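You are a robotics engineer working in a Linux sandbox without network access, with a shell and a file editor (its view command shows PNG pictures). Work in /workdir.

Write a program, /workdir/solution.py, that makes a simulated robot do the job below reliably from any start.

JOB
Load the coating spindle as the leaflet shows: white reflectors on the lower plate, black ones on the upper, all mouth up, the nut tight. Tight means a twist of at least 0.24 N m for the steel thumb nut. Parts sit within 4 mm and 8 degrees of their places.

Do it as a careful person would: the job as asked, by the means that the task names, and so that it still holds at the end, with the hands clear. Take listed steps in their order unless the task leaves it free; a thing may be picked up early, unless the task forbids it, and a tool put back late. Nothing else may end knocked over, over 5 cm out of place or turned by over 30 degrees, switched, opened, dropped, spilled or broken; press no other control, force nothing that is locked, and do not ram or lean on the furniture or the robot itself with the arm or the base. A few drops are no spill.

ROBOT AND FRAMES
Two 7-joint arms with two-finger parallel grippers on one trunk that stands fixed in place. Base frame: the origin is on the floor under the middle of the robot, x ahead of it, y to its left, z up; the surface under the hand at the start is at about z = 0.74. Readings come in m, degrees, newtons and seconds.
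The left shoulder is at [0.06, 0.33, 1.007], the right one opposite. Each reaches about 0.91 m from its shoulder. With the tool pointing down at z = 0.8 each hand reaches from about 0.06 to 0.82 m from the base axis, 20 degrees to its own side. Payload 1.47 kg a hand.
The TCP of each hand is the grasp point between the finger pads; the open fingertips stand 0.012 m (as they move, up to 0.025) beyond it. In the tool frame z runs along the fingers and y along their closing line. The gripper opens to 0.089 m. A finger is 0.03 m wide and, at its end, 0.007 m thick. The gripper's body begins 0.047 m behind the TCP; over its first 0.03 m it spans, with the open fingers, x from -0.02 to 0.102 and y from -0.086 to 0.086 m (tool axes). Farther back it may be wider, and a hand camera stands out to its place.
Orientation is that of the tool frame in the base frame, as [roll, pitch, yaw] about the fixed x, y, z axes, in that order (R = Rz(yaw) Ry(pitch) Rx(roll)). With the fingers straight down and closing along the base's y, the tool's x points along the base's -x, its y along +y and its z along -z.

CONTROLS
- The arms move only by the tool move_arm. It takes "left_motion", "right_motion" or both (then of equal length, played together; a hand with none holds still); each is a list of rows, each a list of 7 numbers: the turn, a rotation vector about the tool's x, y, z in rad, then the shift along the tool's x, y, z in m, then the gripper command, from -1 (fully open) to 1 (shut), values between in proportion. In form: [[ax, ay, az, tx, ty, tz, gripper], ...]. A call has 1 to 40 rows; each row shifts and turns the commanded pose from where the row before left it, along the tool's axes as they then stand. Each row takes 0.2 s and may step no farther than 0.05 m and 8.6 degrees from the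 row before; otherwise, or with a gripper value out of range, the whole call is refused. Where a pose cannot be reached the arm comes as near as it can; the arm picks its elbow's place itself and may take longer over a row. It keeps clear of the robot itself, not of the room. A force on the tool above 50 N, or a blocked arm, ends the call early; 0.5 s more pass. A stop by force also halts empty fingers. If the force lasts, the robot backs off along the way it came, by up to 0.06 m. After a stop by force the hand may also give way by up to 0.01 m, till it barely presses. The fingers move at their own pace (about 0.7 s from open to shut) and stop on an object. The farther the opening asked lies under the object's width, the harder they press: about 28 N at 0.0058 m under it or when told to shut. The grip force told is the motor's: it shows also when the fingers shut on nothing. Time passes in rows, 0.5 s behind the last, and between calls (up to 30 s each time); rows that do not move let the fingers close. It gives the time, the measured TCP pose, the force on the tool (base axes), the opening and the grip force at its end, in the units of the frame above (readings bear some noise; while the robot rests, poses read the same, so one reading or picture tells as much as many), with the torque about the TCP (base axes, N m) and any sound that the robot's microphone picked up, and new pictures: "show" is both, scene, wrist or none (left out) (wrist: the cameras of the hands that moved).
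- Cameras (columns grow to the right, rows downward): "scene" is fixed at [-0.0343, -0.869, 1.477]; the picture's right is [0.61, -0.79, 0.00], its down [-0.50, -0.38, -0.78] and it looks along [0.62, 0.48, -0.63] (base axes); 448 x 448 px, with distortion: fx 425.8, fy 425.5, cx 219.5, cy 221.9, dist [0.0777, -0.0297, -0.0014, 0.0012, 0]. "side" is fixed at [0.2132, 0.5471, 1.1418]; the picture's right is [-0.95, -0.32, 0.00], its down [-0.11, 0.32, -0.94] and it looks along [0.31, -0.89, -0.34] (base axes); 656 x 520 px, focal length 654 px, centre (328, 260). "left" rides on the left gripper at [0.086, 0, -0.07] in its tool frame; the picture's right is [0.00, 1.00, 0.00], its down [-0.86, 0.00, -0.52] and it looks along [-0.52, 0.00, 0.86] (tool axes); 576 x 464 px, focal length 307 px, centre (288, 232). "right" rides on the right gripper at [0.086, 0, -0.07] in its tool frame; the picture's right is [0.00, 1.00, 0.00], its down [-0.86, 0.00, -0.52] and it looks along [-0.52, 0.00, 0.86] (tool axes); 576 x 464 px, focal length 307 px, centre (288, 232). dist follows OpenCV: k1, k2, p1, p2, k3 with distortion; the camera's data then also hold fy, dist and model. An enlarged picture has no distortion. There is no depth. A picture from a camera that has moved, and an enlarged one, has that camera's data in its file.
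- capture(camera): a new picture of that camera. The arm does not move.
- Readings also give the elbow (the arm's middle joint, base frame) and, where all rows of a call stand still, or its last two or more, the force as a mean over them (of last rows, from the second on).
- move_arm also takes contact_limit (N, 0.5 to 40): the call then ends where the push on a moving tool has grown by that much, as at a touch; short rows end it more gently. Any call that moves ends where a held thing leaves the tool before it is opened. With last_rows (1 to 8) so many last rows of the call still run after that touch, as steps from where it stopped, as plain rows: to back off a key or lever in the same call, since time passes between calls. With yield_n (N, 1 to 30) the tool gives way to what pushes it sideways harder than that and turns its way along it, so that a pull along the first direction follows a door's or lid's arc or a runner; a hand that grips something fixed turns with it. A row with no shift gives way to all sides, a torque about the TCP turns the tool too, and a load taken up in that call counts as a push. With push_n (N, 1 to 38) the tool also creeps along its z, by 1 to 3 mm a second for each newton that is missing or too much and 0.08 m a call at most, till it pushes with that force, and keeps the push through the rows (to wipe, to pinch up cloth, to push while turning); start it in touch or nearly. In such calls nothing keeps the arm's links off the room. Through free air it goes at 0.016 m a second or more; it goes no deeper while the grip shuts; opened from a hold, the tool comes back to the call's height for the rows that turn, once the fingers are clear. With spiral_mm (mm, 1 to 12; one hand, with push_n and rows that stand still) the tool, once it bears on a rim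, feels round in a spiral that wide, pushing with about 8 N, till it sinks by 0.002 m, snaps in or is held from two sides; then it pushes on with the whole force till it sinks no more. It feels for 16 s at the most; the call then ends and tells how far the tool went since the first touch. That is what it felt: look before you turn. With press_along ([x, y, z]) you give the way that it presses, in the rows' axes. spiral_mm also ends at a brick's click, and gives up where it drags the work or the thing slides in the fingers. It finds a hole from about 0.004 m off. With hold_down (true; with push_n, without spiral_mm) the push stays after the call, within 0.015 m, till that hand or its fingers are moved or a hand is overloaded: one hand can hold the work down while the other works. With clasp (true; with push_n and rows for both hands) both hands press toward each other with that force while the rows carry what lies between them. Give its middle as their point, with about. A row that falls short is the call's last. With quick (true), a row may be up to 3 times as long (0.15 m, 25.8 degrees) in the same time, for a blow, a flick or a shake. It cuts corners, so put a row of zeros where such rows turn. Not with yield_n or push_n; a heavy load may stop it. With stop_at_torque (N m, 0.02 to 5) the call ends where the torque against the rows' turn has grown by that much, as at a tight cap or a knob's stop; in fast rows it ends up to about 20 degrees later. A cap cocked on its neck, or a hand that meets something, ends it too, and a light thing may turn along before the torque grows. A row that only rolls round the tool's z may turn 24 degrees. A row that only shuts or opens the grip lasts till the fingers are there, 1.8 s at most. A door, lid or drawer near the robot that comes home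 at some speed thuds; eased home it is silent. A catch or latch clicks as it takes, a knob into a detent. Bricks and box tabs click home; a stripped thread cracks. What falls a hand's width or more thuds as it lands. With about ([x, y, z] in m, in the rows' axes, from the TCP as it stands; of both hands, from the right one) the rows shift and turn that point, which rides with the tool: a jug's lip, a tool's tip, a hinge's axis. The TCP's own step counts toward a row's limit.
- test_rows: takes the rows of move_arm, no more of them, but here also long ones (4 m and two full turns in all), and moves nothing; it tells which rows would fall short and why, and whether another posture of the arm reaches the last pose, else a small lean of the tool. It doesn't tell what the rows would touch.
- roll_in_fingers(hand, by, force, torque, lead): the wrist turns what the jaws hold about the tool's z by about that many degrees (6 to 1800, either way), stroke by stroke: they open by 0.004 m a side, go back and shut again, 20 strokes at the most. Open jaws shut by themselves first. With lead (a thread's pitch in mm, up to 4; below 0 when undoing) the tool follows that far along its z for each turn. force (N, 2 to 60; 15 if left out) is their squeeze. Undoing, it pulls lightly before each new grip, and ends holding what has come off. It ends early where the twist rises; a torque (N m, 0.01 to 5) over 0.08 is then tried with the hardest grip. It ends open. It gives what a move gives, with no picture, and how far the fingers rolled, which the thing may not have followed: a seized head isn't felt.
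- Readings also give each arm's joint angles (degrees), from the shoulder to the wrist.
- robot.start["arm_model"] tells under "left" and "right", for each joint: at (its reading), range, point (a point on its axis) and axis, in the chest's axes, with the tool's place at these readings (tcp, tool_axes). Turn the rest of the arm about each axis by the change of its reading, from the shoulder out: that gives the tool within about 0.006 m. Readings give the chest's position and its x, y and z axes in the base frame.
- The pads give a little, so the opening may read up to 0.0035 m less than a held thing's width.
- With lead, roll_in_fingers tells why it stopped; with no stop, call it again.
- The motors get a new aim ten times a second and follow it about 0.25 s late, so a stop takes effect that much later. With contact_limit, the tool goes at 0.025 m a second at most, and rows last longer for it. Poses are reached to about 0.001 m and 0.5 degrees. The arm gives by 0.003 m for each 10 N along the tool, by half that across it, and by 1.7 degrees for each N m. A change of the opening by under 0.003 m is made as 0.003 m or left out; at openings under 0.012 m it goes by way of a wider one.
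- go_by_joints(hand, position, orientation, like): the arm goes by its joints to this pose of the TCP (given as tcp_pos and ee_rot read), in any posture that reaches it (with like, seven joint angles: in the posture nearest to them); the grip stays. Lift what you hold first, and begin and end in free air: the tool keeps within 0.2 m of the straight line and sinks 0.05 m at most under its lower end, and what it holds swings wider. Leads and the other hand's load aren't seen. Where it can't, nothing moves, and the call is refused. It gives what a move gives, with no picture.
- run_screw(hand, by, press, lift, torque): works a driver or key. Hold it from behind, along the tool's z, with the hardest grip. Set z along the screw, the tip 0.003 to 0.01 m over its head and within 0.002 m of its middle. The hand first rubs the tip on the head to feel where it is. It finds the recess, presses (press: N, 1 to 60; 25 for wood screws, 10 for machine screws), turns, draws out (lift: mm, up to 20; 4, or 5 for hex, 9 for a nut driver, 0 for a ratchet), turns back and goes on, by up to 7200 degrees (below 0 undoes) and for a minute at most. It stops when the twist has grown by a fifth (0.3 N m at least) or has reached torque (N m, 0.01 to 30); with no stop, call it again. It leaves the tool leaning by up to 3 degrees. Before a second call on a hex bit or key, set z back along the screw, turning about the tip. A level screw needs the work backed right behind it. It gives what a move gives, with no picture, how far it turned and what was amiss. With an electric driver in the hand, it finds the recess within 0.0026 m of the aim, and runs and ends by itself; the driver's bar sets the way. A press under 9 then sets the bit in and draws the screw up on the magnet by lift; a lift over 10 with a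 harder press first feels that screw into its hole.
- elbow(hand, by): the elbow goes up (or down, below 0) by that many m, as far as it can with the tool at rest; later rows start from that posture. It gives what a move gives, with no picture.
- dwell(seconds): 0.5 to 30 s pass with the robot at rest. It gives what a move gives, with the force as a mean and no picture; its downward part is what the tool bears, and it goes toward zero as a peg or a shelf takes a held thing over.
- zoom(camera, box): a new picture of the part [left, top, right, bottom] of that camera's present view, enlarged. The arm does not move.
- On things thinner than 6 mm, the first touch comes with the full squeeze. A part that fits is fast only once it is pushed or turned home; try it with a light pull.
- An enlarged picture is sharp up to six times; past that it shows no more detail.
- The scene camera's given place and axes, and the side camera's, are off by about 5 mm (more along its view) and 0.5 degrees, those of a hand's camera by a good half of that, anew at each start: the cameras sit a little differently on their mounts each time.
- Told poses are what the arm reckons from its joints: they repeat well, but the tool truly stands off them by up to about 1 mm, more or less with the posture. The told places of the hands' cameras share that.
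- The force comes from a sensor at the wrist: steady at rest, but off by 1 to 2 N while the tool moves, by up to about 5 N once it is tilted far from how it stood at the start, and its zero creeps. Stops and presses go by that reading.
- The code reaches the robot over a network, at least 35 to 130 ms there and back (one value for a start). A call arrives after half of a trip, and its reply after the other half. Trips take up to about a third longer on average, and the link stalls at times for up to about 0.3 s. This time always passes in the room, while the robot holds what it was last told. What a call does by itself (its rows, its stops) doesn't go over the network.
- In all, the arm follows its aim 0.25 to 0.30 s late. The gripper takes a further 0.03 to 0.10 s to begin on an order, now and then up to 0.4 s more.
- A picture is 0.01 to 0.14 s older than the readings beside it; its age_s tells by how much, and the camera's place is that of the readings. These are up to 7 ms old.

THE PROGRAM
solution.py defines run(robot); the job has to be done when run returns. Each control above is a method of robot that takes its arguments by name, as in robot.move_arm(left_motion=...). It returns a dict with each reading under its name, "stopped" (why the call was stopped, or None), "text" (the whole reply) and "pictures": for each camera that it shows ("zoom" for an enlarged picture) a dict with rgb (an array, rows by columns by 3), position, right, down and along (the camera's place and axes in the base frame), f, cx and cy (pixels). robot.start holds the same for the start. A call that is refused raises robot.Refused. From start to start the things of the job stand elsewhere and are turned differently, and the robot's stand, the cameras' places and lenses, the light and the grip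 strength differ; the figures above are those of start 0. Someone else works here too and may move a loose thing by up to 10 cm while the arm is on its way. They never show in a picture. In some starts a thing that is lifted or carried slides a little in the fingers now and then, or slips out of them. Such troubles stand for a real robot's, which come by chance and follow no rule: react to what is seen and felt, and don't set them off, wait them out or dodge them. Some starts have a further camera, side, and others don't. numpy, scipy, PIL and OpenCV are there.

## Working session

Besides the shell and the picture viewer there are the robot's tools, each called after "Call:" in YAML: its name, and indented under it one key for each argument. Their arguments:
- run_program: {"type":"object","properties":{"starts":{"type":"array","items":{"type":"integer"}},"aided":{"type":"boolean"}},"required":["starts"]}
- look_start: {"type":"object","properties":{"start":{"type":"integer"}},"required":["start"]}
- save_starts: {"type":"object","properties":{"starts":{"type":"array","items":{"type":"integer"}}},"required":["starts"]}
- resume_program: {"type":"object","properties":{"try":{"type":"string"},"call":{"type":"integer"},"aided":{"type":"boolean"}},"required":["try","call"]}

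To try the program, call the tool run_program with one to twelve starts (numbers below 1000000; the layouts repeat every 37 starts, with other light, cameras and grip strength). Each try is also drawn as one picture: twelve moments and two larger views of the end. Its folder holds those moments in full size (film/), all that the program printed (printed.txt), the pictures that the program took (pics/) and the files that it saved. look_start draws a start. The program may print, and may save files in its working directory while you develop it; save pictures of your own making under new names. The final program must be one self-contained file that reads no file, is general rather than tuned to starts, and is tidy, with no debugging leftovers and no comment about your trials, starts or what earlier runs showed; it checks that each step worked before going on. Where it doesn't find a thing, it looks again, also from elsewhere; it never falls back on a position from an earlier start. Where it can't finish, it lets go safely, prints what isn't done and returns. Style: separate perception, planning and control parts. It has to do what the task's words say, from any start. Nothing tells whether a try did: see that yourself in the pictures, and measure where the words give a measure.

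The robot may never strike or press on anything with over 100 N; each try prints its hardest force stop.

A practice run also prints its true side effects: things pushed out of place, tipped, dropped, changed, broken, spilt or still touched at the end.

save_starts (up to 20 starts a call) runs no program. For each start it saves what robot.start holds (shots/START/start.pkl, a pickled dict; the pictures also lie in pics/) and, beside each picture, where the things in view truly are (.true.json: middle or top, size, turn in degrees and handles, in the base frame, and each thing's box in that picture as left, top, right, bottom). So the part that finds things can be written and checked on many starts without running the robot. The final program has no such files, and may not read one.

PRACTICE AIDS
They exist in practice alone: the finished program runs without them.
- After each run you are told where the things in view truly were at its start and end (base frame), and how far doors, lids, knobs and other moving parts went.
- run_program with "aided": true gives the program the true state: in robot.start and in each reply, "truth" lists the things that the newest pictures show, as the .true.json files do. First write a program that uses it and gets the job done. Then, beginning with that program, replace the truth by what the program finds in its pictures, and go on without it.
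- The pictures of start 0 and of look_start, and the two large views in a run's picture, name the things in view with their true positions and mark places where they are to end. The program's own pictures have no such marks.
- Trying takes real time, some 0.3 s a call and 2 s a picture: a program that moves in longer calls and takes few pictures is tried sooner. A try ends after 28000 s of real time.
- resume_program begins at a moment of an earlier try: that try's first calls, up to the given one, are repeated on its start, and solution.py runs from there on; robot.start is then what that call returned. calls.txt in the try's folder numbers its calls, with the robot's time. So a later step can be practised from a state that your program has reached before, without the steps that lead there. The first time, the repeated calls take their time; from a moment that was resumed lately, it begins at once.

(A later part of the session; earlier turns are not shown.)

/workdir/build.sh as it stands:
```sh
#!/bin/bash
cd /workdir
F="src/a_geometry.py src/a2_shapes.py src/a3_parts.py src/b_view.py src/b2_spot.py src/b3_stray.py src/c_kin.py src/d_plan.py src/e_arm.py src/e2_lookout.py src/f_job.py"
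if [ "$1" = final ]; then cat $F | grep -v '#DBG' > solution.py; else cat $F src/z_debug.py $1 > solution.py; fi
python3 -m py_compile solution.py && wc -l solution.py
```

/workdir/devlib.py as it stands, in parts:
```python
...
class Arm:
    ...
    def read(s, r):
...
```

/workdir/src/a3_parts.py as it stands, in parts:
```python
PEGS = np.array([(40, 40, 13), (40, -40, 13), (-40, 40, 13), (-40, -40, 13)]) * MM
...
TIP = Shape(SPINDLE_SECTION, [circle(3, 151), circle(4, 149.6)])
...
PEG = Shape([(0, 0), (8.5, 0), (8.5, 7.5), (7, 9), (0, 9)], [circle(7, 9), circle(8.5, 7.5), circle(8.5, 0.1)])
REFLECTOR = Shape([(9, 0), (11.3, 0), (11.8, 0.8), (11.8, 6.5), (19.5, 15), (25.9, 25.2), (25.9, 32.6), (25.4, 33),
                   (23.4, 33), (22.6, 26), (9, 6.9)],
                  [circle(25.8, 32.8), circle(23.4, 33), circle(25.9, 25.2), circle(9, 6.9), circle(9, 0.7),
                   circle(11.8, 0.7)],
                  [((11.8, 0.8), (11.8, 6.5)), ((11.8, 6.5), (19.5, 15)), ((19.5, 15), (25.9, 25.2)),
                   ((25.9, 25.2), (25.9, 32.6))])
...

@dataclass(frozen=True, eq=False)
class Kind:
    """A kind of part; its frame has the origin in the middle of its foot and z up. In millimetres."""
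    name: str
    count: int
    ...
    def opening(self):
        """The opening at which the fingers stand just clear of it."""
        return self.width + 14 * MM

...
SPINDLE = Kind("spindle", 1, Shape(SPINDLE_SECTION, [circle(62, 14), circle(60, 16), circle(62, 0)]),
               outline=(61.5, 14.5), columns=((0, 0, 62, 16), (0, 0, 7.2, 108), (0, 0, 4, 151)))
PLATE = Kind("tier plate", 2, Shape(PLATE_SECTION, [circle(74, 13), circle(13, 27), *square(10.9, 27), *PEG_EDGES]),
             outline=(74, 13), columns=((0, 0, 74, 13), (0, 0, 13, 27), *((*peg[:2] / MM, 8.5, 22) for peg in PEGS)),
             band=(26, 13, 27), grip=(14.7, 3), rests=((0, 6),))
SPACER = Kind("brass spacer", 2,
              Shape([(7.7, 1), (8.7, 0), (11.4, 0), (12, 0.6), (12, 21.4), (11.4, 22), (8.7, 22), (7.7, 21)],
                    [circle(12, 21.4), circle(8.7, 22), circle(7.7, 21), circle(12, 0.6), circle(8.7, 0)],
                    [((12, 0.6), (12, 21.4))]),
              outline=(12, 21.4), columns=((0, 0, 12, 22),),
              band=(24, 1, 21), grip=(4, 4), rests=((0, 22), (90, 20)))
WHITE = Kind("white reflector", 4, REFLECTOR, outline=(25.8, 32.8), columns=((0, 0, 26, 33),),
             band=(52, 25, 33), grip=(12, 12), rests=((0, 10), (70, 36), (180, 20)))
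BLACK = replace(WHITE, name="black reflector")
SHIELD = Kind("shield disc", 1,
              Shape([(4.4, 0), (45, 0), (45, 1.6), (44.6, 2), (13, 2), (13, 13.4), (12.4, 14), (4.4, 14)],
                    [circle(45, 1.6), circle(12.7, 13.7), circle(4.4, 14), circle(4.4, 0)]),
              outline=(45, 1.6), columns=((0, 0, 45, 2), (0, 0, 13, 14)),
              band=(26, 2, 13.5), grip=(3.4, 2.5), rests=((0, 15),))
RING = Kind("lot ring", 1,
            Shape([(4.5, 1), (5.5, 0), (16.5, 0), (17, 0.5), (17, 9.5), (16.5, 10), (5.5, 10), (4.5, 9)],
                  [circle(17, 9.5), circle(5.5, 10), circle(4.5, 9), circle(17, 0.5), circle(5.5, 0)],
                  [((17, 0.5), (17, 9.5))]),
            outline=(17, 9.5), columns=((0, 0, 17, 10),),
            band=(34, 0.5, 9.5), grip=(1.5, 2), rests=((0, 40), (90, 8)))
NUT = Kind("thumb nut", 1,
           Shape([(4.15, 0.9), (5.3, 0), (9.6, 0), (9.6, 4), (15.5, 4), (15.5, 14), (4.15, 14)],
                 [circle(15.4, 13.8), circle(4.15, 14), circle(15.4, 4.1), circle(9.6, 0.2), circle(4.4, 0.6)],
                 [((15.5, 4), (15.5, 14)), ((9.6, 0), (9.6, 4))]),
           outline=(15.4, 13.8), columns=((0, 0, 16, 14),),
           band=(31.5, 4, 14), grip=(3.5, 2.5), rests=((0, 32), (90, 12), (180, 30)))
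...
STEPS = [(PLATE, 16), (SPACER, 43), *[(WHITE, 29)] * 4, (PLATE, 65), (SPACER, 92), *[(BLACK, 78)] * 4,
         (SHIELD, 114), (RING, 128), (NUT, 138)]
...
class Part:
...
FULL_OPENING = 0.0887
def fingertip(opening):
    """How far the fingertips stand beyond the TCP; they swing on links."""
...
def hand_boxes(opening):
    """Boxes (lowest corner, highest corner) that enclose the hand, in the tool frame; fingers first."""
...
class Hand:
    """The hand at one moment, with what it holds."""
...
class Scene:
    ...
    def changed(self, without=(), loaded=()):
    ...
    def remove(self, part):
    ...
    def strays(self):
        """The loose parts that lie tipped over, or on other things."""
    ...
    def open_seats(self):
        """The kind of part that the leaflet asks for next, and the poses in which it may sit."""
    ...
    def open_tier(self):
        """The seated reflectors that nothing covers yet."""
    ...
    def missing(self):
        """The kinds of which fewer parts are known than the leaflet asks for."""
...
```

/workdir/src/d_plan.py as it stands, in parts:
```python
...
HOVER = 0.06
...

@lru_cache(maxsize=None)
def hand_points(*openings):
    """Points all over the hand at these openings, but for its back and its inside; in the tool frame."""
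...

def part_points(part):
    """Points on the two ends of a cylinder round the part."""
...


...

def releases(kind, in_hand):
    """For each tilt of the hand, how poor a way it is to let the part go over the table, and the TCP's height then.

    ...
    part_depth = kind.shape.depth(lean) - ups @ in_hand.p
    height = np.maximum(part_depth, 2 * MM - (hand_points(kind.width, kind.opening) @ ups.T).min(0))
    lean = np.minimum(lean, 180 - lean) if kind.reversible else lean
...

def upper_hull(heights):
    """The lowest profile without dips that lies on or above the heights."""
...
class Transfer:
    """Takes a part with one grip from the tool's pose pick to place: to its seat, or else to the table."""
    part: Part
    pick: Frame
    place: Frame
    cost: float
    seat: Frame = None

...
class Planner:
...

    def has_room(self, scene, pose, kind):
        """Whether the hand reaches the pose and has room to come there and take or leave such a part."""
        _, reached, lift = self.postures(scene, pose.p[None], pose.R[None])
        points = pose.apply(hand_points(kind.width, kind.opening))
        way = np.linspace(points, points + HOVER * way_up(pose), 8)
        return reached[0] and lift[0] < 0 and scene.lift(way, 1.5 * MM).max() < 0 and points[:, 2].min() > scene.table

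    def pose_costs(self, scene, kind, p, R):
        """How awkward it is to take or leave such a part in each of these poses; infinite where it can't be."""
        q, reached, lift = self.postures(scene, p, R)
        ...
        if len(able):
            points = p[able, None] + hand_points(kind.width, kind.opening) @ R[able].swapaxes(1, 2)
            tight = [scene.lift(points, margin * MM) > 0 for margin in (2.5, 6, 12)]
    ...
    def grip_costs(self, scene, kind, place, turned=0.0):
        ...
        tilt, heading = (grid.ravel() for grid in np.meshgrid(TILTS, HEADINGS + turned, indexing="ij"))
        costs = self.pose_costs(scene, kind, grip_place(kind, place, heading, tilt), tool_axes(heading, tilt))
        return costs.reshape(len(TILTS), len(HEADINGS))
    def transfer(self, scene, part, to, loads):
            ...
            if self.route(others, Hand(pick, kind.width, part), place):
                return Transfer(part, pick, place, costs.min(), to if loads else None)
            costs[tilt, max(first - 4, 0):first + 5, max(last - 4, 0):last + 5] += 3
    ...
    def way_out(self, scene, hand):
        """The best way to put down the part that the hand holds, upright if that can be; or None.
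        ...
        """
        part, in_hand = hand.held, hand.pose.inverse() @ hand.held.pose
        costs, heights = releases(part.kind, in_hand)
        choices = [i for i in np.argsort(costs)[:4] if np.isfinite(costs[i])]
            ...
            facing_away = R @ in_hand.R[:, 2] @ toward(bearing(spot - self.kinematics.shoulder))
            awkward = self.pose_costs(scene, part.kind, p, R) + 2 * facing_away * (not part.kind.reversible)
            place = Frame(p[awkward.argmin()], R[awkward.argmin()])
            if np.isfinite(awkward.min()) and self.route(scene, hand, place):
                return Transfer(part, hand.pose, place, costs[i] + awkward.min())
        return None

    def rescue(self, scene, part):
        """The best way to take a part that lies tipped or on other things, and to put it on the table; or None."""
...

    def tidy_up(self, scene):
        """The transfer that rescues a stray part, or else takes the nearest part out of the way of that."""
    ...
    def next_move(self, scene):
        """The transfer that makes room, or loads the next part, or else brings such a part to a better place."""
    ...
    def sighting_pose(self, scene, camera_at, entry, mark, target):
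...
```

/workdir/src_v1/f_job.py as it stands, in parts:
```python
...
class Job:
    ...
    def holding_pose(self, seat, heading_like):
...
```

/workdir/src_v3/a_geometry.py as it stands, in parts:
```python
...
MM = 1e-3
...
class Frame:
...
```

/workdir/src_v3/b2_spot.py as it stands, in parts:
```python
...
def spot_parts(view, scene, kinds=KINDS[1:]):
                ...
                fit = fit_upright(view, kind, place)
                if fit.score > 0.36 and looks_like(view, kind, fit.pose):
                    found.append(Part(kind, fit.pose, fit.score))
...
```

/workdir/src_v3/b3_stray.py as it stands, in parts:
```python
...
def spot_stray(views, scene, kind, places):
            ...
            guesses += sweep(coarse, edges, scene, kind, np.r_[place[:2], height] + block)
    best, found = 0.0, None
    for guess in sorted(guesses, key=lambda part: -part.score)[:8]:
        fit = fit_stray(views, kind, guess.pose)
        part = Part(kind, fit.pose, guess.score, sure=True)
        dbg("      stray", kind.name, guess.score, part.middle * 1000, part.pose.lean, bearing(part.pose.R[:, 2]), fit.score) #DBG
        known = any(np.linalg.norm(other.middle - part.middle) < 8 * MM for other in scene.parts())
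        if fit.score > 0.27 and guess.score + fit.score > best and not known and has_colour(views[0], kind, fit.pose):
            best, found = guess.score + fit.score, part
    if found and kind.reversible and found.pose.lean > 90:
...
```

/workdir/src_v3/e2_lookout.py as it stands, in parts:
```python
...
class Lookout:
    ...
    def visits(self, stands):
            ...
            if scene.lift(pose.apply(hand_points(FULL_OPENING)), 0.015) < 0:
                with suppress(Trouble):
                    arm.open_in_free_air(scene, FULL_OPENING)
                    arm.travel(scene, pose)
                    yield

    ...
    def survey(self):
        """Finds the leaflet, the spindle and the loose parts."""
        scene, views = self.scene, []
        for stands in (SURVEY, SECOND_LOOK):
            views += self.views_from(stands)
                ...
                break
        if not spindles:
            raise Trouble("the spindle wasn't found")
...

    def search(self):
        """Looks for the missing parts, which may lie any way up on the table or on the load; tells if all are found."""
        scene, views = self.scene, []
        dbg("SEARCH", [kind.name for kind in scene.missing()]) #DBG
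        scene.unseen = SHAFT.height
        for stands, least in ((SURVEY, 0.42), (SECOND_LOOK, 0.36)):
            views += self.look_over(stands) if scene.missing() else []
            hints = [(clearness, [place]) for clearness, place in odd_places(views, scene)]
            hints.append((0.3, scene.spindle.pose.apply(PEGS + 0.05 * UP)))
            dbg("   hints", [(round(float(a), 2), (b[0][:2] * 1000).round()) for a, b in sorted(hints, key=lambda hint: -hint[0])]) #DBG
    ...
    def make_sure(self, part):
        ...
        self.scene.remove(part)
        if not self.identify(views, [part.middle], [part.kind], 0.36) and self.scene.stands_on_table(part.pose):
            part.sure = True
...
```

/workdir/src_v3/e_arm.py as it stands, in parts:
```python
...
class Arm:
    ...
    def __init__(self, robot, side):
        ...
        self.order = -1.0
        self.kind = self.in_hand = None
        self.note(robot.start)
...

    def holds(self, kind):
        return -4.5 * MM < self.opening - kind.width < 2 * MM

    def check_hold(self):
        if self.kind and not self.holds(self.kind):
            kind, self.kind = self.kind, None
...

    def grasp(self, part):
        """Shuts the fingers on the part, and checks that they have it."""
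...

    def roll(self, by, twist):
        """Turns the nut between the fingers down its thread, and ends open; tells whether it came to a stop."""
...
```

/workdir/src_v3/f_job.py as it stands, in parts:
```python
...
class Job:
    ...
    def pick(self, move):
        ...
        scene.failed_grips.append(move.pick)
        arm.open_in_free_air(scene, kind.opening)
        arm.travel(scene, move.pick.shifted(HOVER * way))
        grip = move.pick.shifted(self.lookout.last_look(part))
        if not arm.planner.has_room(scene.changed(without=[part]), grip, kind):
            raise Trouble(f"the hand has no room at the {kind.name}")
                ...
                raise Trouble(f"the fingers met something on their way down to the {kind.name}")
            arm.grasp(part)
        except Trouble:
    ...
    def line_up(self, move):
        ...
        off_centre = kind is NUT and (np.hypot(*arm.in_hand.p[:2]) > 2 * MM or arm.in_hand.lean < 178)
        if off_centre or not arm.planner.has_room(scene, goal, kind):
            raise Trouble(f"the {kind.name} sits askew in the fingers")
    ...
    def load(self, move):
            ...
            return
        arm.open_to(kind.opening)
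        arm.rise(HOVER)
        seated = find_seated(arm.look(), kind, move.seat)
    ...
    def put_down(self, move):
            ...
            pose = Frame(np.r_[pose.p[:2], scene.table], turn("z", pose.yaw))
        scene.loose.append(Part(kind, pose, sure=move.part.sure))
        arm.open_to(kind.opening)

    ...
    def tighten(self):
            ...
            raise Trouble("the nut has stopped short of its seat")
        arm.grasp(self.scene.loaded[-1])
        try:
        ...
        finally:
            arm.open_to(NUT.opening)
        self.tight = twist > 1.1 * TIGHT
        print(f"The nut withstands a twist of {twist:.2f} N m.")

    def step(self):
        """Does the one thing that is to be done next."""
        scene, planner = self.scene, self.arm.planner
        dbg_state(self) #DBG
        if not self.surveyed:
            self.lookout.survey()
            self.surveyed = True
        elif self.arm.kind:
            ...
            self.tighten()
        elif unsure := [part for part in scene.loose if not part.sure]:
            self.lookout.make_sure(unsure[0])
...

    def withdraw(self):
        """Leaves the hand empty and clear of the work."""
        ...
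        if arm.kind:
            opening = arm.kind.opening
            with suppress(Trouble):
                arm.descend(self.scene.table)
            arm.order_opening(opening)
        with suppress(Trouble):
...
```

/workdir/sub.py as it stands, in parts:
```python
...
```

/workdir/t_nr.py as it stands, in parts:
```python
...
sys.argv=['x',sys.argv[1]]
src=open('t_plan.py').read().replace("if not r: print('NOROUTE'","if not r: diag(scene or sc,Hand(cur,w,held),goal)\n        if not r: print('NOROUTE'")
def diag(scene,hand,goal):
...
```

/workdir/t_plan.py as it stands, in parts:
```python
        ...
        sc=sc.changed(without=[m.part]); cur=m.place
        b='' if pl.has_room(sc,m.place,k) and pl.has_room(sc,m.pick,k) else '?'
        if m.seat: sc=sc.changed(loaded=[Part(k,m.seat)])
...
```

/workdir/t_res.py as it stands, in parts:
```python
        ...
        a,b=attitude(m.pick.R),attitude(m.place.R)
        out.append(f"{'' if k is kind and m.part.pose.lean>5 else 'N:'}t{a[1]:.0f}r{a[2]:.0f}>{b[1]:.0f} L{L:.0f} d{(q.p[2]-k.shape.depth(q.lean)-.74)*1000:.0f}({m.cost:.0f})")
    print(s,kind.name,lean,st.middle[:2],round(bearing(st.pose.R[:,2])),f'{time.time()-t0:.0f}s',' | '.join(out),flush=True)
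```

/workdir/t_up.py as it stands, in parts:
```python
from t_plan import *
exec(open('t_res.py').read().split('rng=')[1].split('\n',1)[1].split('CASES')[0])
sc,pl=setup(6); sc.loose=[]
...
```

```bash
cd /workdir && python3 - <<'E'
from sub import *
A,B,C,D,E_,L,J='src/a2_shapes.py','src/a3_parts.py','src/b2_spot.py','src/d_plan.py','src/e_arm.py','src/e2_lookout.py','src/f_job.py'
sub(B,"rests=((0, 10), (70, 36), (180, 20)))","rests=((0, 10), (60, 46), (180, 20)))")
sub(B,'''        """The opening at which the fingers stand just clear of it."""
        return self.width + 14 * MM''','''        return self.width + CLEARANCE''')
sub(B,'''

@dataclass(frozen=True, eq=False)
class Kind:''','''CLEARANCE = 14 * MM  # how much wider than a part the fingers open to stand clear of it


@dataclass(frozen=True, eq=False)
class Kind:''')
sub(C,"if fit.score > 0.36 and looks_like","if fit.score > (0.2 if kind is SPINDLE else 0.34) and looks_like")
# stray score
sub('src/b3_stray.py','''    best, found = 0.0, None
''','''    found = None
''')
sub('src/b3_stray.py',"part = Part(kind, fit.pose, guess.score, sure=True)","part = Part(kind, fit.pose, (guess.score + fit.score) / 2, sure=True)")
sub('src/b3_stray.py','''        if fit.score > 0.27 and guess.score + fit.score > best and not known and has_colour(views[0], kind, fit.pose):
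            best, found = guess.score + fit.score, part''','''        if fit.score > 0.25 and not known and has_colour(views[0], kind, fit.pose):
            found = found if found and found.score > part.score else part''')
# planner: widths
sub(D,'''def part_points(part):''','''def hand_room(width):
    """The same while the fingers shut on, or let go of, a thing of that width."""
    return hand_points(width, width + CLEARANCE)


def part_points(part):''')
sub(D,"def releases(kind, in_hand):","def releases(kind, width, in_hand):")
sub(D,"(hand_points(kind.width, kind.opening) @ ups.T)","(hand_room(width) @ ups.T)")
between(D,"@lru_cache(maxsize=None)\ndef any_grips","def upper_hull",'''def pad_grips(width, heading, tilts, point):
    """Poses of the tool in which the point lies between the pads: near their middle, their ends or their corners."""
    for tilt, aside, deep in product(tilts, (0, -7, 7, -11, 11, -13.5, 13.5), (13, 8, 4, 2, 0, -2)):
        R = tool_axes(heading, tilt)
        yield Frame(point - R @ [aside * MM, 0, fingertip(width) - deep * MM], R)


def pad_margins(width, pose, points):
    """How far inside the pads' edges the points lie, in millimetres."""
    x, _, z = pose.local(points).T
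    return np.minimum(15 * MM - np.abs(x), fingertip(width) - z) / MM


@lru_cache(maxsize=None)
def wall_grips(kind):
    """Grips on the part's wall from above, the side and below, in the part's frame: places, axes and costs."""
    wall, grips = np.arange(kind.band[1], kind.band[2] + 0.1, 0.5)[:, None] * MM * UP, []
    for pose in pad_grips(kind.width, 0, range(-175, 181, 5), kind.pinch):
        hold = np.sort(pad_margins(kind.width, pose, wall))[-8]
        x, y, z = pose.apply(hand_room(kind.width)).T / MM
        clear = not any(((np.hypot(x - cx, y - cy) < radius - 0.5) & (z > -2) & (z < top + 1.5)).any()
                        for cx, cy, radius, top in kind.columns)
        if hold > 0.8 and clear:
            grips.append((pose.p, pose.R, 0.7 * max(7 - hold, 0) + releases(kind, kind.width, pose.inverse())[0].min()))
    return [np.array(each) for each in zip(*grips)]


def stray_grips(part):
    """Sets of grips on a part that lies anyhow, each with its width, places, axes and costs.

    First come those on its wall, which may right it; then those right across it, which only serve to move it.
    """
    places, axes, costs = wall_grips(part.kind)
    spins = part.pose.R @ turn("z", np.arange(0, 360, 10))
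    yield (part.kind.width, (part.pose.p + places @ spins.swapaxes(1, 2)).reshape(-1, 3),
           (spins[:, None] @ axes).reshape(-1, 3, 3), np.tile(costs, len(spins)))
    skin = part.pose.apply(np.vstack([circle(r, z)[0] for r, z in part.kind.shape.section / MM]) * MM)
    for heading in bearing(part.pose.R[:, 2]) + np.array([0, 15, -15, 30, -30])[:, None] + [90, -90]:
        for each in heading:
            across = skin @ toward(each + 90)
            ends = np.array([skin[across > across.max() - MM].mean(0), skin[across < across.min() + MM].mean(0)])
            width = round(np.ptp(across), 3)
            if np.linalg.norm(ends[0] - ends[1]) < 1.1 * width and width + CLEARANCE < FULL_OPENING:
                poses = list(pad_grips(width, each, range(-30, 61, 10), ends[ends[:, 2].argmin()]
                                       + (np.ptp(across) / 2 + across.min() - ends[ends[:, 2].argmin()] @ toward(each + 90)) * toward(each + 90)))
                holds = np.array([pad_margins(width, pose, ends).min() for pose in poses])
                yield (width, np.array([pose.p for pose in poses]), np.array([pose.R for pose in poses]),
                       np.where(holds > 0.8, 0.7 * np.maximum(7 - holds, 0), np.inf))


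''')
between(D,"    for heading in bearing(part.pose.R[:, 2]) + np.array","def upper_hull",'''    for swing, side in product((0, 15, -15, 30, -30), (0, 180)):
        line = toward(bearing(part.pose.R[:, 2]) + swing + side)
        across = skin @ line
        ends = np.array([skin[across > across.max() - MM].mean(0), skin[across < across.min() + MM].mean(0)])
        width, lower = round(np.ptp(across), 3), ends[ends[:, 2].argmin()]
        if np.linalg.norm(ends[0] - ends[1]) < 1.1 * width and width + CLEARANCE < FULL_OPENING:
            midway = lower + (ends.mean(0) - lower) @ line * line
            poses = list(pad_grips(width, bearing(line) - 90, range(-30, 61, 10), midway))
            holds = np.array([pad_margins(width, pose, ends).min() for pose in poses])
            yield (width, np.array([pose.p for pose in poses]), np.array([pose.R for pose in poses]),
                   np.where(holds > 0.8, 0.7 * np.maximum(7 - holds, 0), np.inf))


''')
sub(D,'''    part: Part
    pick: Frame
    place: Frame
''','''    part: Part
    width: float
    pick: Frame
    place: Frame
''')
sub(D,'''    def has_room(self, scene, pose, kind):
        """Whether the hand reaches the pose and has room to come there and take or leave such a part."""''','''    def has_room(self, scene, pose, width):
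        """Whether the hand reaches the pose and has room to come there and take or leave a thing of that width."""''')
sub(D,'''        points = pose.apply(hand_points(kind.width, kind.opening))
        way =''','''        points = pose.apply(hand_room(width))
        way =''')
sub(D,'''    def pose_costs(self, scene, kind, p, R):
        """How awkward it is to take or leave such a part in each of these poses; infinite where it can't be."""''','''    def pose_costs(self, scene, width, p, R):
        """How awkward it is to take or leave such a thing in each of these poses; infinite where it can't be."""''')
sub(D,"p[able, None] + hand_points(kind.width, kind.opening) @","p[able, None] + hand_room(width) @")
sub(D,"self.pose_costs(scene, kind, grip_place","self.pose_costs(scene, kind.width, grip_place")
sub(D,"Transfer(part, pick, place, costs.min(),","Transfer(part, kind.width, pick, place, costs.min(),")
sub(D,'''        part, in_hand = hand.held, hand.pose.inverse() @ hand.held.pose
        costs, heights = releases(part.kind, in_hand)''','''        part, width, in_hand = hand.held, round(hand.opening, 3), hand.pose.inverse() @ hand.held.pose
        costs, heights = releases(part.kind, width, in_hand)''')
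sub(D,"self.pose_costs(scene, part.kind, p, R) + 2","self.pose_costs(scene, width, p, R) + 2")
sub(D,"Transfer(part, hand.pose, place, costs[i]","Transfer(part, width, hand.pose, place, costs[i]")
between(D,"    def rescue(self","    def tidy_up",'''    def best_grips(self, scene, width, p, R, costs):
        """Those of the grips for which the hand has room, roughly the best first."""
        slant, roll = np.degrees(np.arccos(np.clip(-R[:, 2, 2], -1, 1))), np.degrees(np.abs(R[:, 2, 1]))
        costs = costs + (slant / 45) ** 2 + (roll / 18) ** 2
        boxes = np.vstack([hand_boxes(width), hand_boxes(width + CLEARANCE)])
        lowest = p[:, 2] + (R[:, 2] @ boxes.mean(1).T - np.abs(R[:, 2]) @ np.ptp(boxes, axis=1).T / 2).min(1)
        able = np.flatnonzero((slant < 62) & (roll < 35) & (lowest > scene.table + 1.4 * MM) & np.isfinite(costs))
        able = able[np.argsort(costs[able])]
        for some in np.array_split(able, len(able) // 600 + 1) if len(able) else ():
            totals = costs[some] + self.pose_costs(scene, width, p[some], R[some])
            picks = (Frame(p[some[i]], R[some[i]]) for i in np.argsort(totals)[:np.isfinite(totals).sum()])
            yield from islice((pick for pick in picks if self.has_room(scene, pick, width)), 3)

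    def rescue(self, scene, part):
        """The best way to take a part that lies tipped or on other things, and to put it on the table; or None."""
        others = scene.changed(without=[part])
        moves = (self.way_out(others, Hand(pick, width, part))
                 for width, *grips in stray_grips(part) for pick in self.best_grips(others, width, *grips))
        return next(filter(None, moves), None)

''')
# arm
sub(E_,"self.kind = self.in_hand = None","self.kind = self.width = self.in_hand = None")
sub(E_,'''    def holds(self, kind):
        return -4.5 * MM < self.opening - kind.width < 2 * MM
''','''    def holds(self, width):
        return -4.5 * MM < self.opening - width < 2 * MM
''')
sub(E_,"not self.holds(self.kind):","not self.holds(self.width):")
between(E_,"    def grasp(self","    def roll(",'''    def grasp(self, part, width):
        """Shuts the fingers on the part, and checks that they have it."""
        self.width = width
        self.order_opening(width - 7 * MM)
        dbg("   grasp", part.kind.name, "w", self.opening * 1000, _LAST["grip_force"], _LAST["ft_force"]) #DBG
        if not self.holds(width):
            self.release()
            raise Trouble(f"the fingers missed the {part.kind.name}")
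        self.kind, self.in_hand = part.kind, self.pose.inverse() @ part.pose

    def release(self):
        self.open_to(self.width + CLEARANCE)

''')
# job
sub(J,"arm.open_in_free_air(scene, kind.opening)\n        arm.travel(scene, move.pick","arm.open_in_free_air(scene, move.width + CLEARANCE)\n        arm.travel(scene, move.pick")
sub(J,"without=[part]), grip, kind):","without=[part]), grip, move.width):")
sub(J,"arm.grasp(part)","arm.grasp(part, move.width)")
sub(J,"has_room(scene, goal, kind):","has_room(scene, goal, kind.width):")
sub(J,"        arm.open_to(kind.opening)\n        arm.rise(HOVER)","        arm.release()\n        arm.rise(HOVER)")
sub(J,"sure=move.part.sure))\n        arm.open_to(kind.opening)","sure=move.part.sure))\n        arm.release()")
sub(J,"arm.grasp(self.scene.loaded[-1])","arm.grasp(self.scene.loaded[-1], NUT.width)")
sub(J,"            arm.open_to(NUT.opening)\n        self.tight","            arm.release()\n        self.tight")
sub(J,'''            opening = arm.kind.opening
            with suppress(Trouble):
                arm.descend(self.scene.table)
            arm.order_opening(opening)''','''            with suppress(Trouble):
                arm.descend(self.scene.table)
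            with suppress(Trouble):
                arm.release()''')
between(J,"        elif unsure :=","    def withdraw",'''        elif scene.open_tier() and not self.inspected and (scene.missing() or len(scene.open_tier()) == len(PEGS)):
            self.inspected = True
            self.lookout.inspect_tier()
        elif unsure := [part for part in scene.loose if not part.sure]:
            self.lookout.make_sure(unsure[0])
        elif scene.missing() and not self.vain_searches:
            self.search()
        elif scene.strays():
            self.carry(planner.tidy_up(scene))
        elif not any(part.kind is scene.open_seats()[0] for part in scene.loose):
            self.search()
        else:
            self.carry(planner.next_move(scene))

''')
sub(J,'''    def step(self):''','''    def search(self):
        """Looks for the missing parts; after each search in vain, a fainter likeness will do."""
        if self.lookout.search(max(0.4 - 0.04 * self.vain_searches, 0.32)):
            self.vain_searches = 0
        else:
            self.vain_searches += 1
            self.patience -= 4

    def step(self):''')
sub(L,'''    def search(self):''','''    def search(self, likeness):''')
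sub(L,"((SURVEY, 0.42), (SECOND_LOOK, 0.36))","((SURVEY, likeness), (SECOND_LOOK, likeness - 0.04))")
sub(L,"[part.kind], 0.36)","[part.kind], 0.34)")
between(L,"        scene, views = self.scene, []\n        for stands in (SURVEY, SECOND_LOOK):","        if not spindles:",'''        scene, views, spindles = self.scene, [], []
        for view in self.views_from(SURVEY + SECOND_LOOK):
            views.append(view)
            spindles += spot_parts(view, scene, [SPINDLE])
            if len(views) >= len(SURVEY) and spindles:
                scene.leaflet = find_leaflet(views, scene.table)
                if scene.leaflet:
                    break
''')
sub('t_plan.py',"pl.has_room(sc,m.place,k) and pl.has_room(sc,m.pick,k)","pl.has_room(sc,m.place,k.width) and pl.has_room(sc,m.pick,k.width)")
s=open('t_res.py').read().replace(',70)',',60)').replace("t{a[1]:.0f}r","{'X' if abs(m.width-k.width)>1e-3 else ''}t{a[1]:.0f}r"); open('t_res.py','w').write(s)
E
./build.sh && (python3 t_res.py 1 24 > p1.txt 2>&1 & python3 t_res.py 2 24 > p2.txt 2>&1; wait; cat p1.txt p2.txt | grep -E "FAIL|X|N:|Error|line" | cut -c1-230; wc -l p1.txt p2.txt)
```

```text
2108 solution.py
11 black reflector 60 [ 0.56 -0.53] -28 3s Xt-0r0>-0 L60 d0(11) | t-44r12>15 L0 d0(1)
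25 thumb nut 180 [ 0.72 -0.27] -50 2s FAIL
17 brass spacer 90 [ 0.78 -0.37] -102 2s Xt10r0>-0 L90 d0(12) | t-35r0>45 L10 d2(3)
31 thumb nut 90 [ 0.68 -0.37] -16 2s Xt-10r0>-0 L90 d0(11) | t-10r-0>60 L20 d2(5)
27 brass spacer 90 [ 0.51 -0.54] 41 2s Xt10r0>-0 L90 d0(12) | t-35r0>45 L10 d2(4)
31 brass spacer 90 [ 0.7  -0.41] -78 2s Xt10r0>-0 L90 d0(12) | t-35r0>45 L10 d2(3)
  24 p1.txt
  24 p2.txt
  48 total
```

```bash
cd /workdir && python3 - <<'E'
from sub import *
J='src/f_job.py'
between(J,"        if self.lookout.search(max(","    def step",'''        if not self.lookout.search(max(0.4 - 0.04 * self.vain_searches, 0.32)):
            self.vain_searches += 1
            self.patience -= 4

''')
sub(J,'''        dbg_state(self) #DBG
''','''        dbg_state(self) #DBG
        if not scene.missing():
            self.vain_searches = 0
''')
E
cat > x_drop.py <<'E'


def run(robot):
    """practice harness: lets go of parts on the way"""
    job = Job(robot); arm, scene = job.arm, job.scene
    rng = np.random.default_rng(int(abs(sum(robot.start["right_joint angles"]) * 10) + robot.start["pictures"]["right"]["rgb"][::7, ::7].sum()))
    P = {PLATE: .25, SPACER: .4, WHITE: .3, BLACK: .3, SHIELD: .6, RING: .6, NUT: .6}
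    todo = {i for i, (k, _) in enumerate(STEPS) if rng.random() < P[k]}
    line_up = job.line_up
    def dropping(move):
        n = len(scene.loaded)
        if n not in todo: return line_up(move)
        todo.remove(n)
        kind, seat = move.part.kind, move.seat
        mark, target = (PEG, seat) if kind.shape is REFLECTOR else (TIP, scene.spindle.pose)
        entry = holding_pose(kind, arm.in_hand, seat, move.place).shifted((target.p[2] + mark.height - seat.p[2]) * UP)
        stand = arm.planner.sighting_pose(scene, arm.camera, entry, mark, target) or entry.shifted(0.02 * UP)
        route = arm.planner.route(scene, arm.hand(), stand, -arm.kinematics.sense * np.degrees(arm.joints[6]))
        mode = rng.choice(["route", "stand", "mid"], p=[.55, .3, .15])
        if mode == "route": arm.travel(scene, route.pose(int(len(route.p) * rng.uniform(0.35, 1))))
        else:
            arm.travel(scene, stand)
            if mode == "mid": arm.move(stand.shifted((entry.p - stand.p) * [1, 1, 0] * rng.uniform(.3, .9)))
        at = arm.hand().held.pose.p - scene.spindle.pose.p
        dbg("DROP", n, kind.name, mode, (at * 1000).round())
        w = arm.width
        arm.order_opening(w + 8 * MM); arm.order_opening(w - 7 * MM); arm.call("dwell", seconds=1.0); arm.look()
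        raise Trouble("test drop")
    job.line_up = dropping
    job.run()
E
cat > dig.py <<'E'
import sys,re,glob
for run in sorted(glob.glob('runs/'+sys.argv[1]+'*')):
    print('==',run[5:], open(run+'/printed.txt').read().strip().split('\n')[-1][:50]); line=''; seen=0
    for l in open(run+'/log.txt'):
        t=l.split(None,2)
        if len(t)<3: continue
        b=t[2].strip()
        if b.startswith('DROP'):
            if line: print(line[:420])
            line=f"{float(t[0]):.0f}{t[1]} "+re.sub(r'\s+',' ',b[5:]).replace('.','')+' =>'
        elif b.startswith('TROUBLE') and 'test drop' not in b: line+=f' !{t[1]} '+' '.join(b.split()[1:]).replace('reflector','r.').replace('the ','')[:42]
        elif b.startswith('identify'):
            m=re.search(r"\('(\w+).*?array\(\[(.*?)\]\), (\d+), (-?\d+), np.float64\((.*?)\)",b)
            line+=' -' if not m else f" [{m[1]} {','.join(str(round(float(x))) for x in m[2].split(','))} L{m[3]} {m[5]}]"
        elif b.startswith('PICK') and 'loads False' in b and line:
            m=re.search(r'PICK (\w+).*lean (\S+) \[(.*?)\] \[(.*?)\]',b); line+=f" <{m[1]} t{float(m[3].split()[1]):.0f}>{float(m[4].split()[1]):.0f}>"
        elif b.startswith('SEARCH') and line: line+=' S'
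    if line: print(line[:420])
E
./build.sh x_drop.py
```

```text
2138 solution.py
```

Call:
run_program:
  starts: [25,3,8,13,16]
  aided: true

```text
start 25: the program ran to its end; ended at 676 s after 426 calls; force stops 0; side effects: none; picture: runs/025_start25/film.png
truly, at the start (base frame, m): tier plate middle [0.728, -0.113, 0.753], turned -84.0 degrees; brass spacer middle [0.768, -0.401, 0.751], turned 116.0 degrees; white raw reflector middle [0.593, -0.229, 0.756], turned -22.0 degrees; white raw reflector middle [0.424, -0.202, 0.756], turned 91.0 degrees; white raw reflector middle [0.499, -0.294, 0.756], turned 14.0 degrees; white raw reflector middle [0.601, -0.131, 0.756], turned 99.0 degrees; tier plate middle [0.739, -0.529, 0.753], turned -83.0 degrees; brass spacer middle [0.58, -0.434, 0.751], turned -167.0 degrees; black raw reflector middle [0.457, -0.541, 0.756], turned 9.0 degrees; black raw reflector middle [0.551, -0.526, 0.756], turned -146.0 degrees; black raw reflector middle [0.434, -0.401, 0.756], turned 30.0 degrees; black raw reflector middle [0.816, -0.671, 0.756], turned -129.0 degrees; shield disc middle [0.378, -0.077, 0.747], turned -15.0 degrees; lot ring middle [0.647, 0.055, 0.745], turned 67.0 degrees; steel thumb nut middle [0.589, -0.024, 0.747], turned -42.0 degrees; coating spindle middle [0.66, -0.34, 0.815], turned -90.0 degrees
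truly, at the end (base frame, m): tier plate middle [0.66, -0.34, 0.769], turned 178.0 degrees; brass spacer middle [0.659, -0.34, 0.794], turned 88.0 degrees; white raw reflector middle [0.701, -0.303, 0.785], turned 2.0 degrees; white raw reflector middle [0.424, -0.202, 0.756], turned 91.0 degrees; white raw reflector middle [0.49, 0.03, 0.756], turned 50.0 degrees; white raw reflector middle [0.657, -0.16, 0.756], turned 90.0 degrees; tier plate middle [0.585, -0.658, 0.753], turned -25.0 degrees; brass spacer middle [0.516, -0.444, 0.751], turned -172.0 degrees; black raw reflector middle [0.457, -0.541, 0.756], turned 9.0 degrees; black raw reflector middle [0.551, -0.526, 0.756], turned -146.0 degrees; black raw reflector middle [0.434, -0.401, 0.756], turned 30.0 degrees; black raw reflector middle [0.816, -0.671, 0.756], turned -129.0 degrees; shield disc middle [0.378, -0.077, 0.747], turned -15.0 degrees; lot ring middle [0.647, 0.055, 0.745], turned 67.0 degrees; steel thumb nut middle [0.589, -0.024, 0.747], turned -42.0 degrees; coating spindle middle [0.66, -0.34, 0.815], turned -90.0 degrees
Setback: test drop.
Setback: the part that is needed can't be taken.
Setback: test drop.
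Setback: the arm falls short of its aim.
Setback: the arm falls short of its aim.
Setback: the arm falls short of its aim.
Setback: the arm falls short of its aim.
Setback: the arm falls short of its aim.
Setback: the arm falls short of its aim.
Setback: the arm falls short of its aim.
Setback: the arm falls short of its aim.
Setback: the arm falls short of its aim.
Setback: the arm falls short of its aim.
Not done: load a white reflector, load a white reflector, load a white reflector, load a white reflector, load a tier plate, load a brass spacer, load a black reflector, load a black reflector, load a black reflector, load a black reflector, load a shield disc, load a lot ring, load a thumb nut, tighten the nut

start 3: the program ran to its end; ended at 1992 s after 1371 calls; force stops 4, the hardest at 72 N; side effects: pressed on rack with the arm or base; picture: runs/025_start3/film.png
truly, at the start (base frame, m): tier plate middle [0.682, -0.134, 0.753], turned 167.0 degrees; brass spacer middle [0.435, -0.5, 0.751], turned -137.0 degrees; white raw reflector middle [0.498, -0.148, 0.756], turned 131.0 degrees; white raw reflector middle [0.523, -0.337, 0.756], turned -85.0 degrees; white raw reflector middle [0.377, -0.141, 0.756], turned -50.0 degrees; white raw reflector middle [0.393, -0.327, 0.756], turned 36.0 degrees; tier plate middle [0.731, -0.539, 0.753], turned -95.0 degrees; brass spacer middle [0.764, -0.331, 0.751], turned 87.0 degrees; black raw reflector middle [0.43, -0.594, 0.756], turned -102.0 degrees; black raw reflector middle [0.534, -0.505, 0.756], turned -173.0 degrees; black raw reflector middle [0.46, -0.42, 0.756], turned -69.0 degrees; black raw reflector middle [0.55, -0.627, 0.756], turned 158.0 degrees; shield disc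 middle [0.552, 0.113, 0.747], turned 83.0 degrees; lot ring middle [0.643, 0.0, 0.745], turned 135.0 degrees; steel thumb nut middle [0.723, 0.104, 0.747], turned -162.0 degrees
truly, at the end (base frame, m): tier plate middle [0.66, -0.339, 0.818], turned 180.0 degrees; brass spacer middle [0.61, -0.326, 0.781], turned -83.0 degrees; white raw reflector middle [0.698, -0.38, 0.785], turned 89.0 degrees; white raw reflector middle [0.701, -0.302, 0.785], turned -10.0 degrees; white raw reflector middle [0.62, -0.378, 0.785], turned -2.0 degrees; white raw reflector middle [0.622, -0.297, 0.787], turned 18.0 degrees; tier plate middle [0.66, -0.34, 0.769], turned -92.0 degrees; brass spacer middle [0.661, -0.34, 0.794], turned 15.0 degrees; black raw reflector middle [0.43, -0.594, 0.756], turned -102.0 degrees; black raw reflector middle [0.534, -0.505, 0.756], turned -173.0 degrees; black raw reflector middle [0.46, -0.42, 0.756], turned -69.0 degrees; black raw reflector middle [0.55, -0.627, 0.756], turned 158.0 degrees; shield disc middle [0.552, 0.113, 0.747], turned 83.0 degrees; lot ring middle [0.643, 0.0, 0.745], turned 135.0 degrees; steel thumb nut middle [0.723, 0.104, 0.747], turned -162.0 degrees; coating spindle middle [0.66, -0.34, 0.815], turned -90.0 degrees
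Setback: test drop.
Setback: test drop.
Setback: the arm was stopped: stopped (right hand): the arm was blocked (forearm on something outside); the commanded pose is now the measured one.
Setback: the white reflector sits askew in the fingers.
Setback: the brass spacer isn't where it was.
Setback: the brass spacer isn't where it was.
Not done: load a brass spacer, load a black reflector, load a black reflector, load a black reflector, load a black reflector, load a shield disc, load a lot ring, load a thumb nut, tighten the nut

start 8: the program ran to its end; ended at 1170 s after 609 calls; force stops 0; side effects: none; picture: runs/025_start8/film.png
truly, at the start (base frame, m): tier plate middle [0.663, -0.221, 0.753], turned -104.0 degrees; brass spacer middle [0.428, -0.505, 0.751], turned 55.0 degrees; white raw reflector middle [0.404, -0.306, 0.756], turned 51.0 degrees; white raw reflector middle [0.354, -0.081, 0.756], turned -83.0 degrees; white raw reflector middle [0.44, -0.002, 0.756], turned -53.0 degrees; white raw reflector middle [0.545, -0.069, 0.756], turned -10.0 degrees; tier plate middle [0.692, -0.582, 0.753], turned -86.0 degrees; brass spacer middle [0.482, -0.362, 0.751], turned -32.0 degrees; black raw reflector middle [0.493, -0.481, 0.756], turned -96.0 degrees; black raw reflector middle [0.433, -0.64, 0.756], turned 73.0 degrees; black raw reflector middle [0.558, -0.594, 0.756], turned 103.0 degrees; black raw reflector middle [0.736, -0.419, 0.756], turned 62.0 degrees; shield disc middle [0.77, 0.017, 0.747], turned -150.0 degrees; lot ring middle [0.621, -0.077, 0.745], turned -162.0 degrees; steel thumb nut middle [0.493, -0.149, 0.747], turned 173.0 degrees; coating spindle middle [0.61, -0.39, 0.815], turned -90.0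 degrees
truly, at the end (base frame, m): tier plate middle [0.61, -0.39, 0.769], turned -90.0 degrees; brass spacer middle [0.418, -0.528, 0.761], turned -35.0 degrees; white raw reflector middle [0.65, -0.351, 0.785], turned 60.0 degrees; white raw reflector middle [0.571, -0.35, 0.785], turned -137.0 degrees; white raw reflector middle [0.571, -0.429, 0.785], turned -76.0 degrees; white raw reflector middle [0.65, -0.429, 0.785], turned -172.0 degrees; tier plate middle [0.611, -0.389, 0.818], turned -89.0 degrees; brass spacer middle [0.61, -0.389, 0.794], turned -17.0 degrees; black raw reflector middle [0.418, -0.528, 0.756], turned 175.0 degrees; black raw reflector middle [0.433, -0.64, 0.756], turned 73.0 degrees; black raw reflector middle [0.558, -0.594, 0.756], turned 103.0 degrees; black raw reflector middle [0.736, -0.419, 0.756], turned 62.0 degrees; shield disc middle [0.77, 0.017, 0.747], turned -150.0 degrees; lot ring middle [0.621, -0.077, 0.745], turned -162.0 degrees; steel thumb nut middle [0.493, -0.149, 0.747], turned 173.0 degrees; coating spindle middle [0.61, -0.39, 0.815], turned -90.0 degrees
Setback: test drop.
Setback: test drop.
Setback: the white reflector isn't where it was.
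Setback: test drop.
Setback: the brass spacer isn't where it was.
Setback: the fingers met something on their way down to the brass spacer.
Setback: the brass spacer isn't where it was.
Setback: the part that is needed can't be taken.
Not done: load a brass spacer, load a black reflector, load a black reflector, load a black reflector, load a black reflector, load a shield disc, load a lot ring, load a thumb nut, tighten the nut

start 13: the program ran to its end; ended at 1074 s after 609 calls; force stops 0; side effects: none; picture: runs/025_start13/film.png
truly, at the start (base frame, m): tier plate middle [0.662, -0.233, 0.753], turned -88.0 degrees; brass spacer middle [0.591, -0.037, 0.751], turned 34.0 degrees; white raw reflector middle [0.486, -0.319, 0.756], turned 24.0 degrees; white raw reflector middle [0.344, -0.096, 0.756], turned -122.0 degrees; white raw reflector middle [0.743, -0.397, 0.756], turned 172.0 degrees; white raw reflector middle [0.789, -0.076, 0.756], turned -144.0 degrees; tier plate middle [0.692, -0.573, 0.753], turned -85.0 degrees; brass spacer middle [0.416, -0.318, 0.751], turned -134.0 degrees; black raw reflector middle [0.468, -0.416, 0.756], turned -116.0 degrees; black raw reflector middle [0.313, -0.508, 0.756], turned -37.0 degrees; black raw reflector middle [0.572, -0.734, 0.756], turned 91.0 degrees; black raw reflector middle [0.509, -0.576, 0.756], turned 119.0 degrees; shield disc middle [0.696, 0.043, 0.747], turned -140.0 degrees; lot ring middle [0.465, 0.081, 0.745], turned -56.0 degrees; steel thumb nut middle [0.498, -0.205, 0.747], turned 116.0 degrees; coating spindle middle [0.61, -0.39, 0.815], turned -90.0 degrees
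truly, at the end (base frame, m): tier plate middle [0.61, -0.39, 0.769], turned 179.0 degrees; brass spacer middle [0.591, -0.037, 0.751], turned 34.0 degrees; white raw reflector middle [0.714, -0.189, 0.758], turned 140.0 degrees; white raw reflector middle [0.57, -0.43, 0.785], turned -34.0 degrees; white raw reflector middle [0.621, -0.435, 0.787], turned -70.0 degrees; white raw reflector middle [0.386, -0.132, 0.756], turned 120.0 degrees; tier plate middle [0.434, -0.393, 0.761], turned -109.0 degrees; brass spacer middle [0.61, -0.391, 0.794], turned 133.0 degrees; black raw reflector middle [0.461, -0.465, 0.759], turned -141.0 degrees; black raw reflector middle [0.313, -0.508, 0.756], turned -37.0 degrees; black raw reflector middle [0.572, -0.734, 0.756], turned 91.0 degrees; black raw reflector middle [0.509, -0.576, 0.756], turned 119.0 degrees; shield disc middle [0.696, 0.043, 0.747], turned -140.0 degrees; lot ring middle [0.465, 0.081, 0.745], turned -56.0 degrees; steel thumb nut middle [0.498, -0.205, 0.747], turned 116.0 degrees; coating spindle middle [0.61, -0.39, 0.815], turned -90.0 degrees
Setback: test drop.
Setback: the brass spacer isn't where it was.
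Setback: the brass spacer has left the fingers.
Setback: test drop.
Setback: the white reflector isn't where it was.
Setback: the fingers missed the tier plate.
Setback: the tier plate isn't where it was.
Setback: test drop.
Setback: a white reflector isn't seen on its peg any more.
Setback: the white reflector has left the fingers.
Not done: load a white reflector, load a white reflector, load a white reflector, load a tier plate, load a brass spacer, load a black reflector, load a black reflector, load a black reflector, load a black reflector, load a shield disc, load a lot ring, load a thumb nut, tighten the nut

start 16: the program ran to its end; ended at 1024 s after 689 calls; force stops 0; side effects: pressed on rack with the arm or base; picture: runs/025_start16/film.png
truly, at the start (base frame, m): tier plate middle [0.743, -0.14, 0.753], turned -95.0 degrees; brass spacer middle [0.639, -0.504, 0.751], turned -177.0 degrees; white raw reflector middle [0.553, -0.105, 0.756], turned -39.0 degrees; white raw reflector middle [0.485, -0.384, 0.756], turned 178.0 degrees; white raw reflector middle [0.469, -0.276, 0.756], turned -82.0 degrees; white raw reflector middle [0.742, 0.096, 0.756], turned 27.0 degrees; tier plate middle [0.704, -0.662, 0.753], turned -99.0 degrees; brass spacer middle [0.772, -0.412, 0.751], turned 92.0 degrees; black raw reflector middle [0.612, -0.221, 0.756], turned 153.0 degrees; black raw reflector middle [0.457, -0.484, 0.756], turned -132.0 degrees; black raw reflector middle [0.449, -0.667, 0.756], turned 9.0 degrees; black raw reflector middle [0.749, -0.515, 0.756], turned -158.0 degrees; shield disc middle [0.634, 0.002, 0.747], turned 1.0 degrees; lot ring middle [0.519, -0.183, 0.745], turned 16.0 degrees; steel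 thumb nut middle [0.605, 0.114, 0.747], turned -33.0 degrees; coating spindle middle [0.66, -0.34, 0.815], turned -90.0 degrees
truly, at the end (base frame, m): tier plate middle [0.66, -0.339, 0.769], turned 180.0 degrees; brass spacer middle [0.661, -0.34, 0.843], turned -163.0 degrees; white raw reflector middle [0.621, -0.3, 0.785], turned -80.0 degrees; white raw reflector middle [0.7, -0.3, 0.785], turned -162.0 degrees; white raw reflector middle [0.7, -0.379, 0.785], turned -103.0 degrees; white raw reflector middle [0.621, -0.379, 0.785], turned 27.0 degrees; tier plate middle [0.66, -0.34, 0.818], turned -90.0 degrees; brass spacer middle [0.66, -0.339, 0.794], turned 16.0 degrees; black raw reflector middle [0.7, -0.301, 0.834], turned 75.0 degrees; black raw reflector middle [0.621, -0.301, 0.834], turned -149.0 degrees; black raw reflector middle [0.621, -0.38, 0.834], turned 44.0 degrees; black raw reflector middle [0.7, -0.38, 0.834], turned -172.0 degrees; shield disc middle [0.654, -0.115, 0.747], turned 27.0 degrees; lot ring middle [0.519, -0.183, 0.745], turned 16.0 degrees; steel thumb nut middle [0.605, 0.114, 0.747], turned -33.0 degrees; coating spindle middle [0.66, -0.34, 0.815], turned -90.0 degrees
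Setback: test drop.
Setback: a black reflector isn't seen on its peg any more.
Not done: load a shield disc, load a lot ring, load a thumb nut, tighten the nut
```

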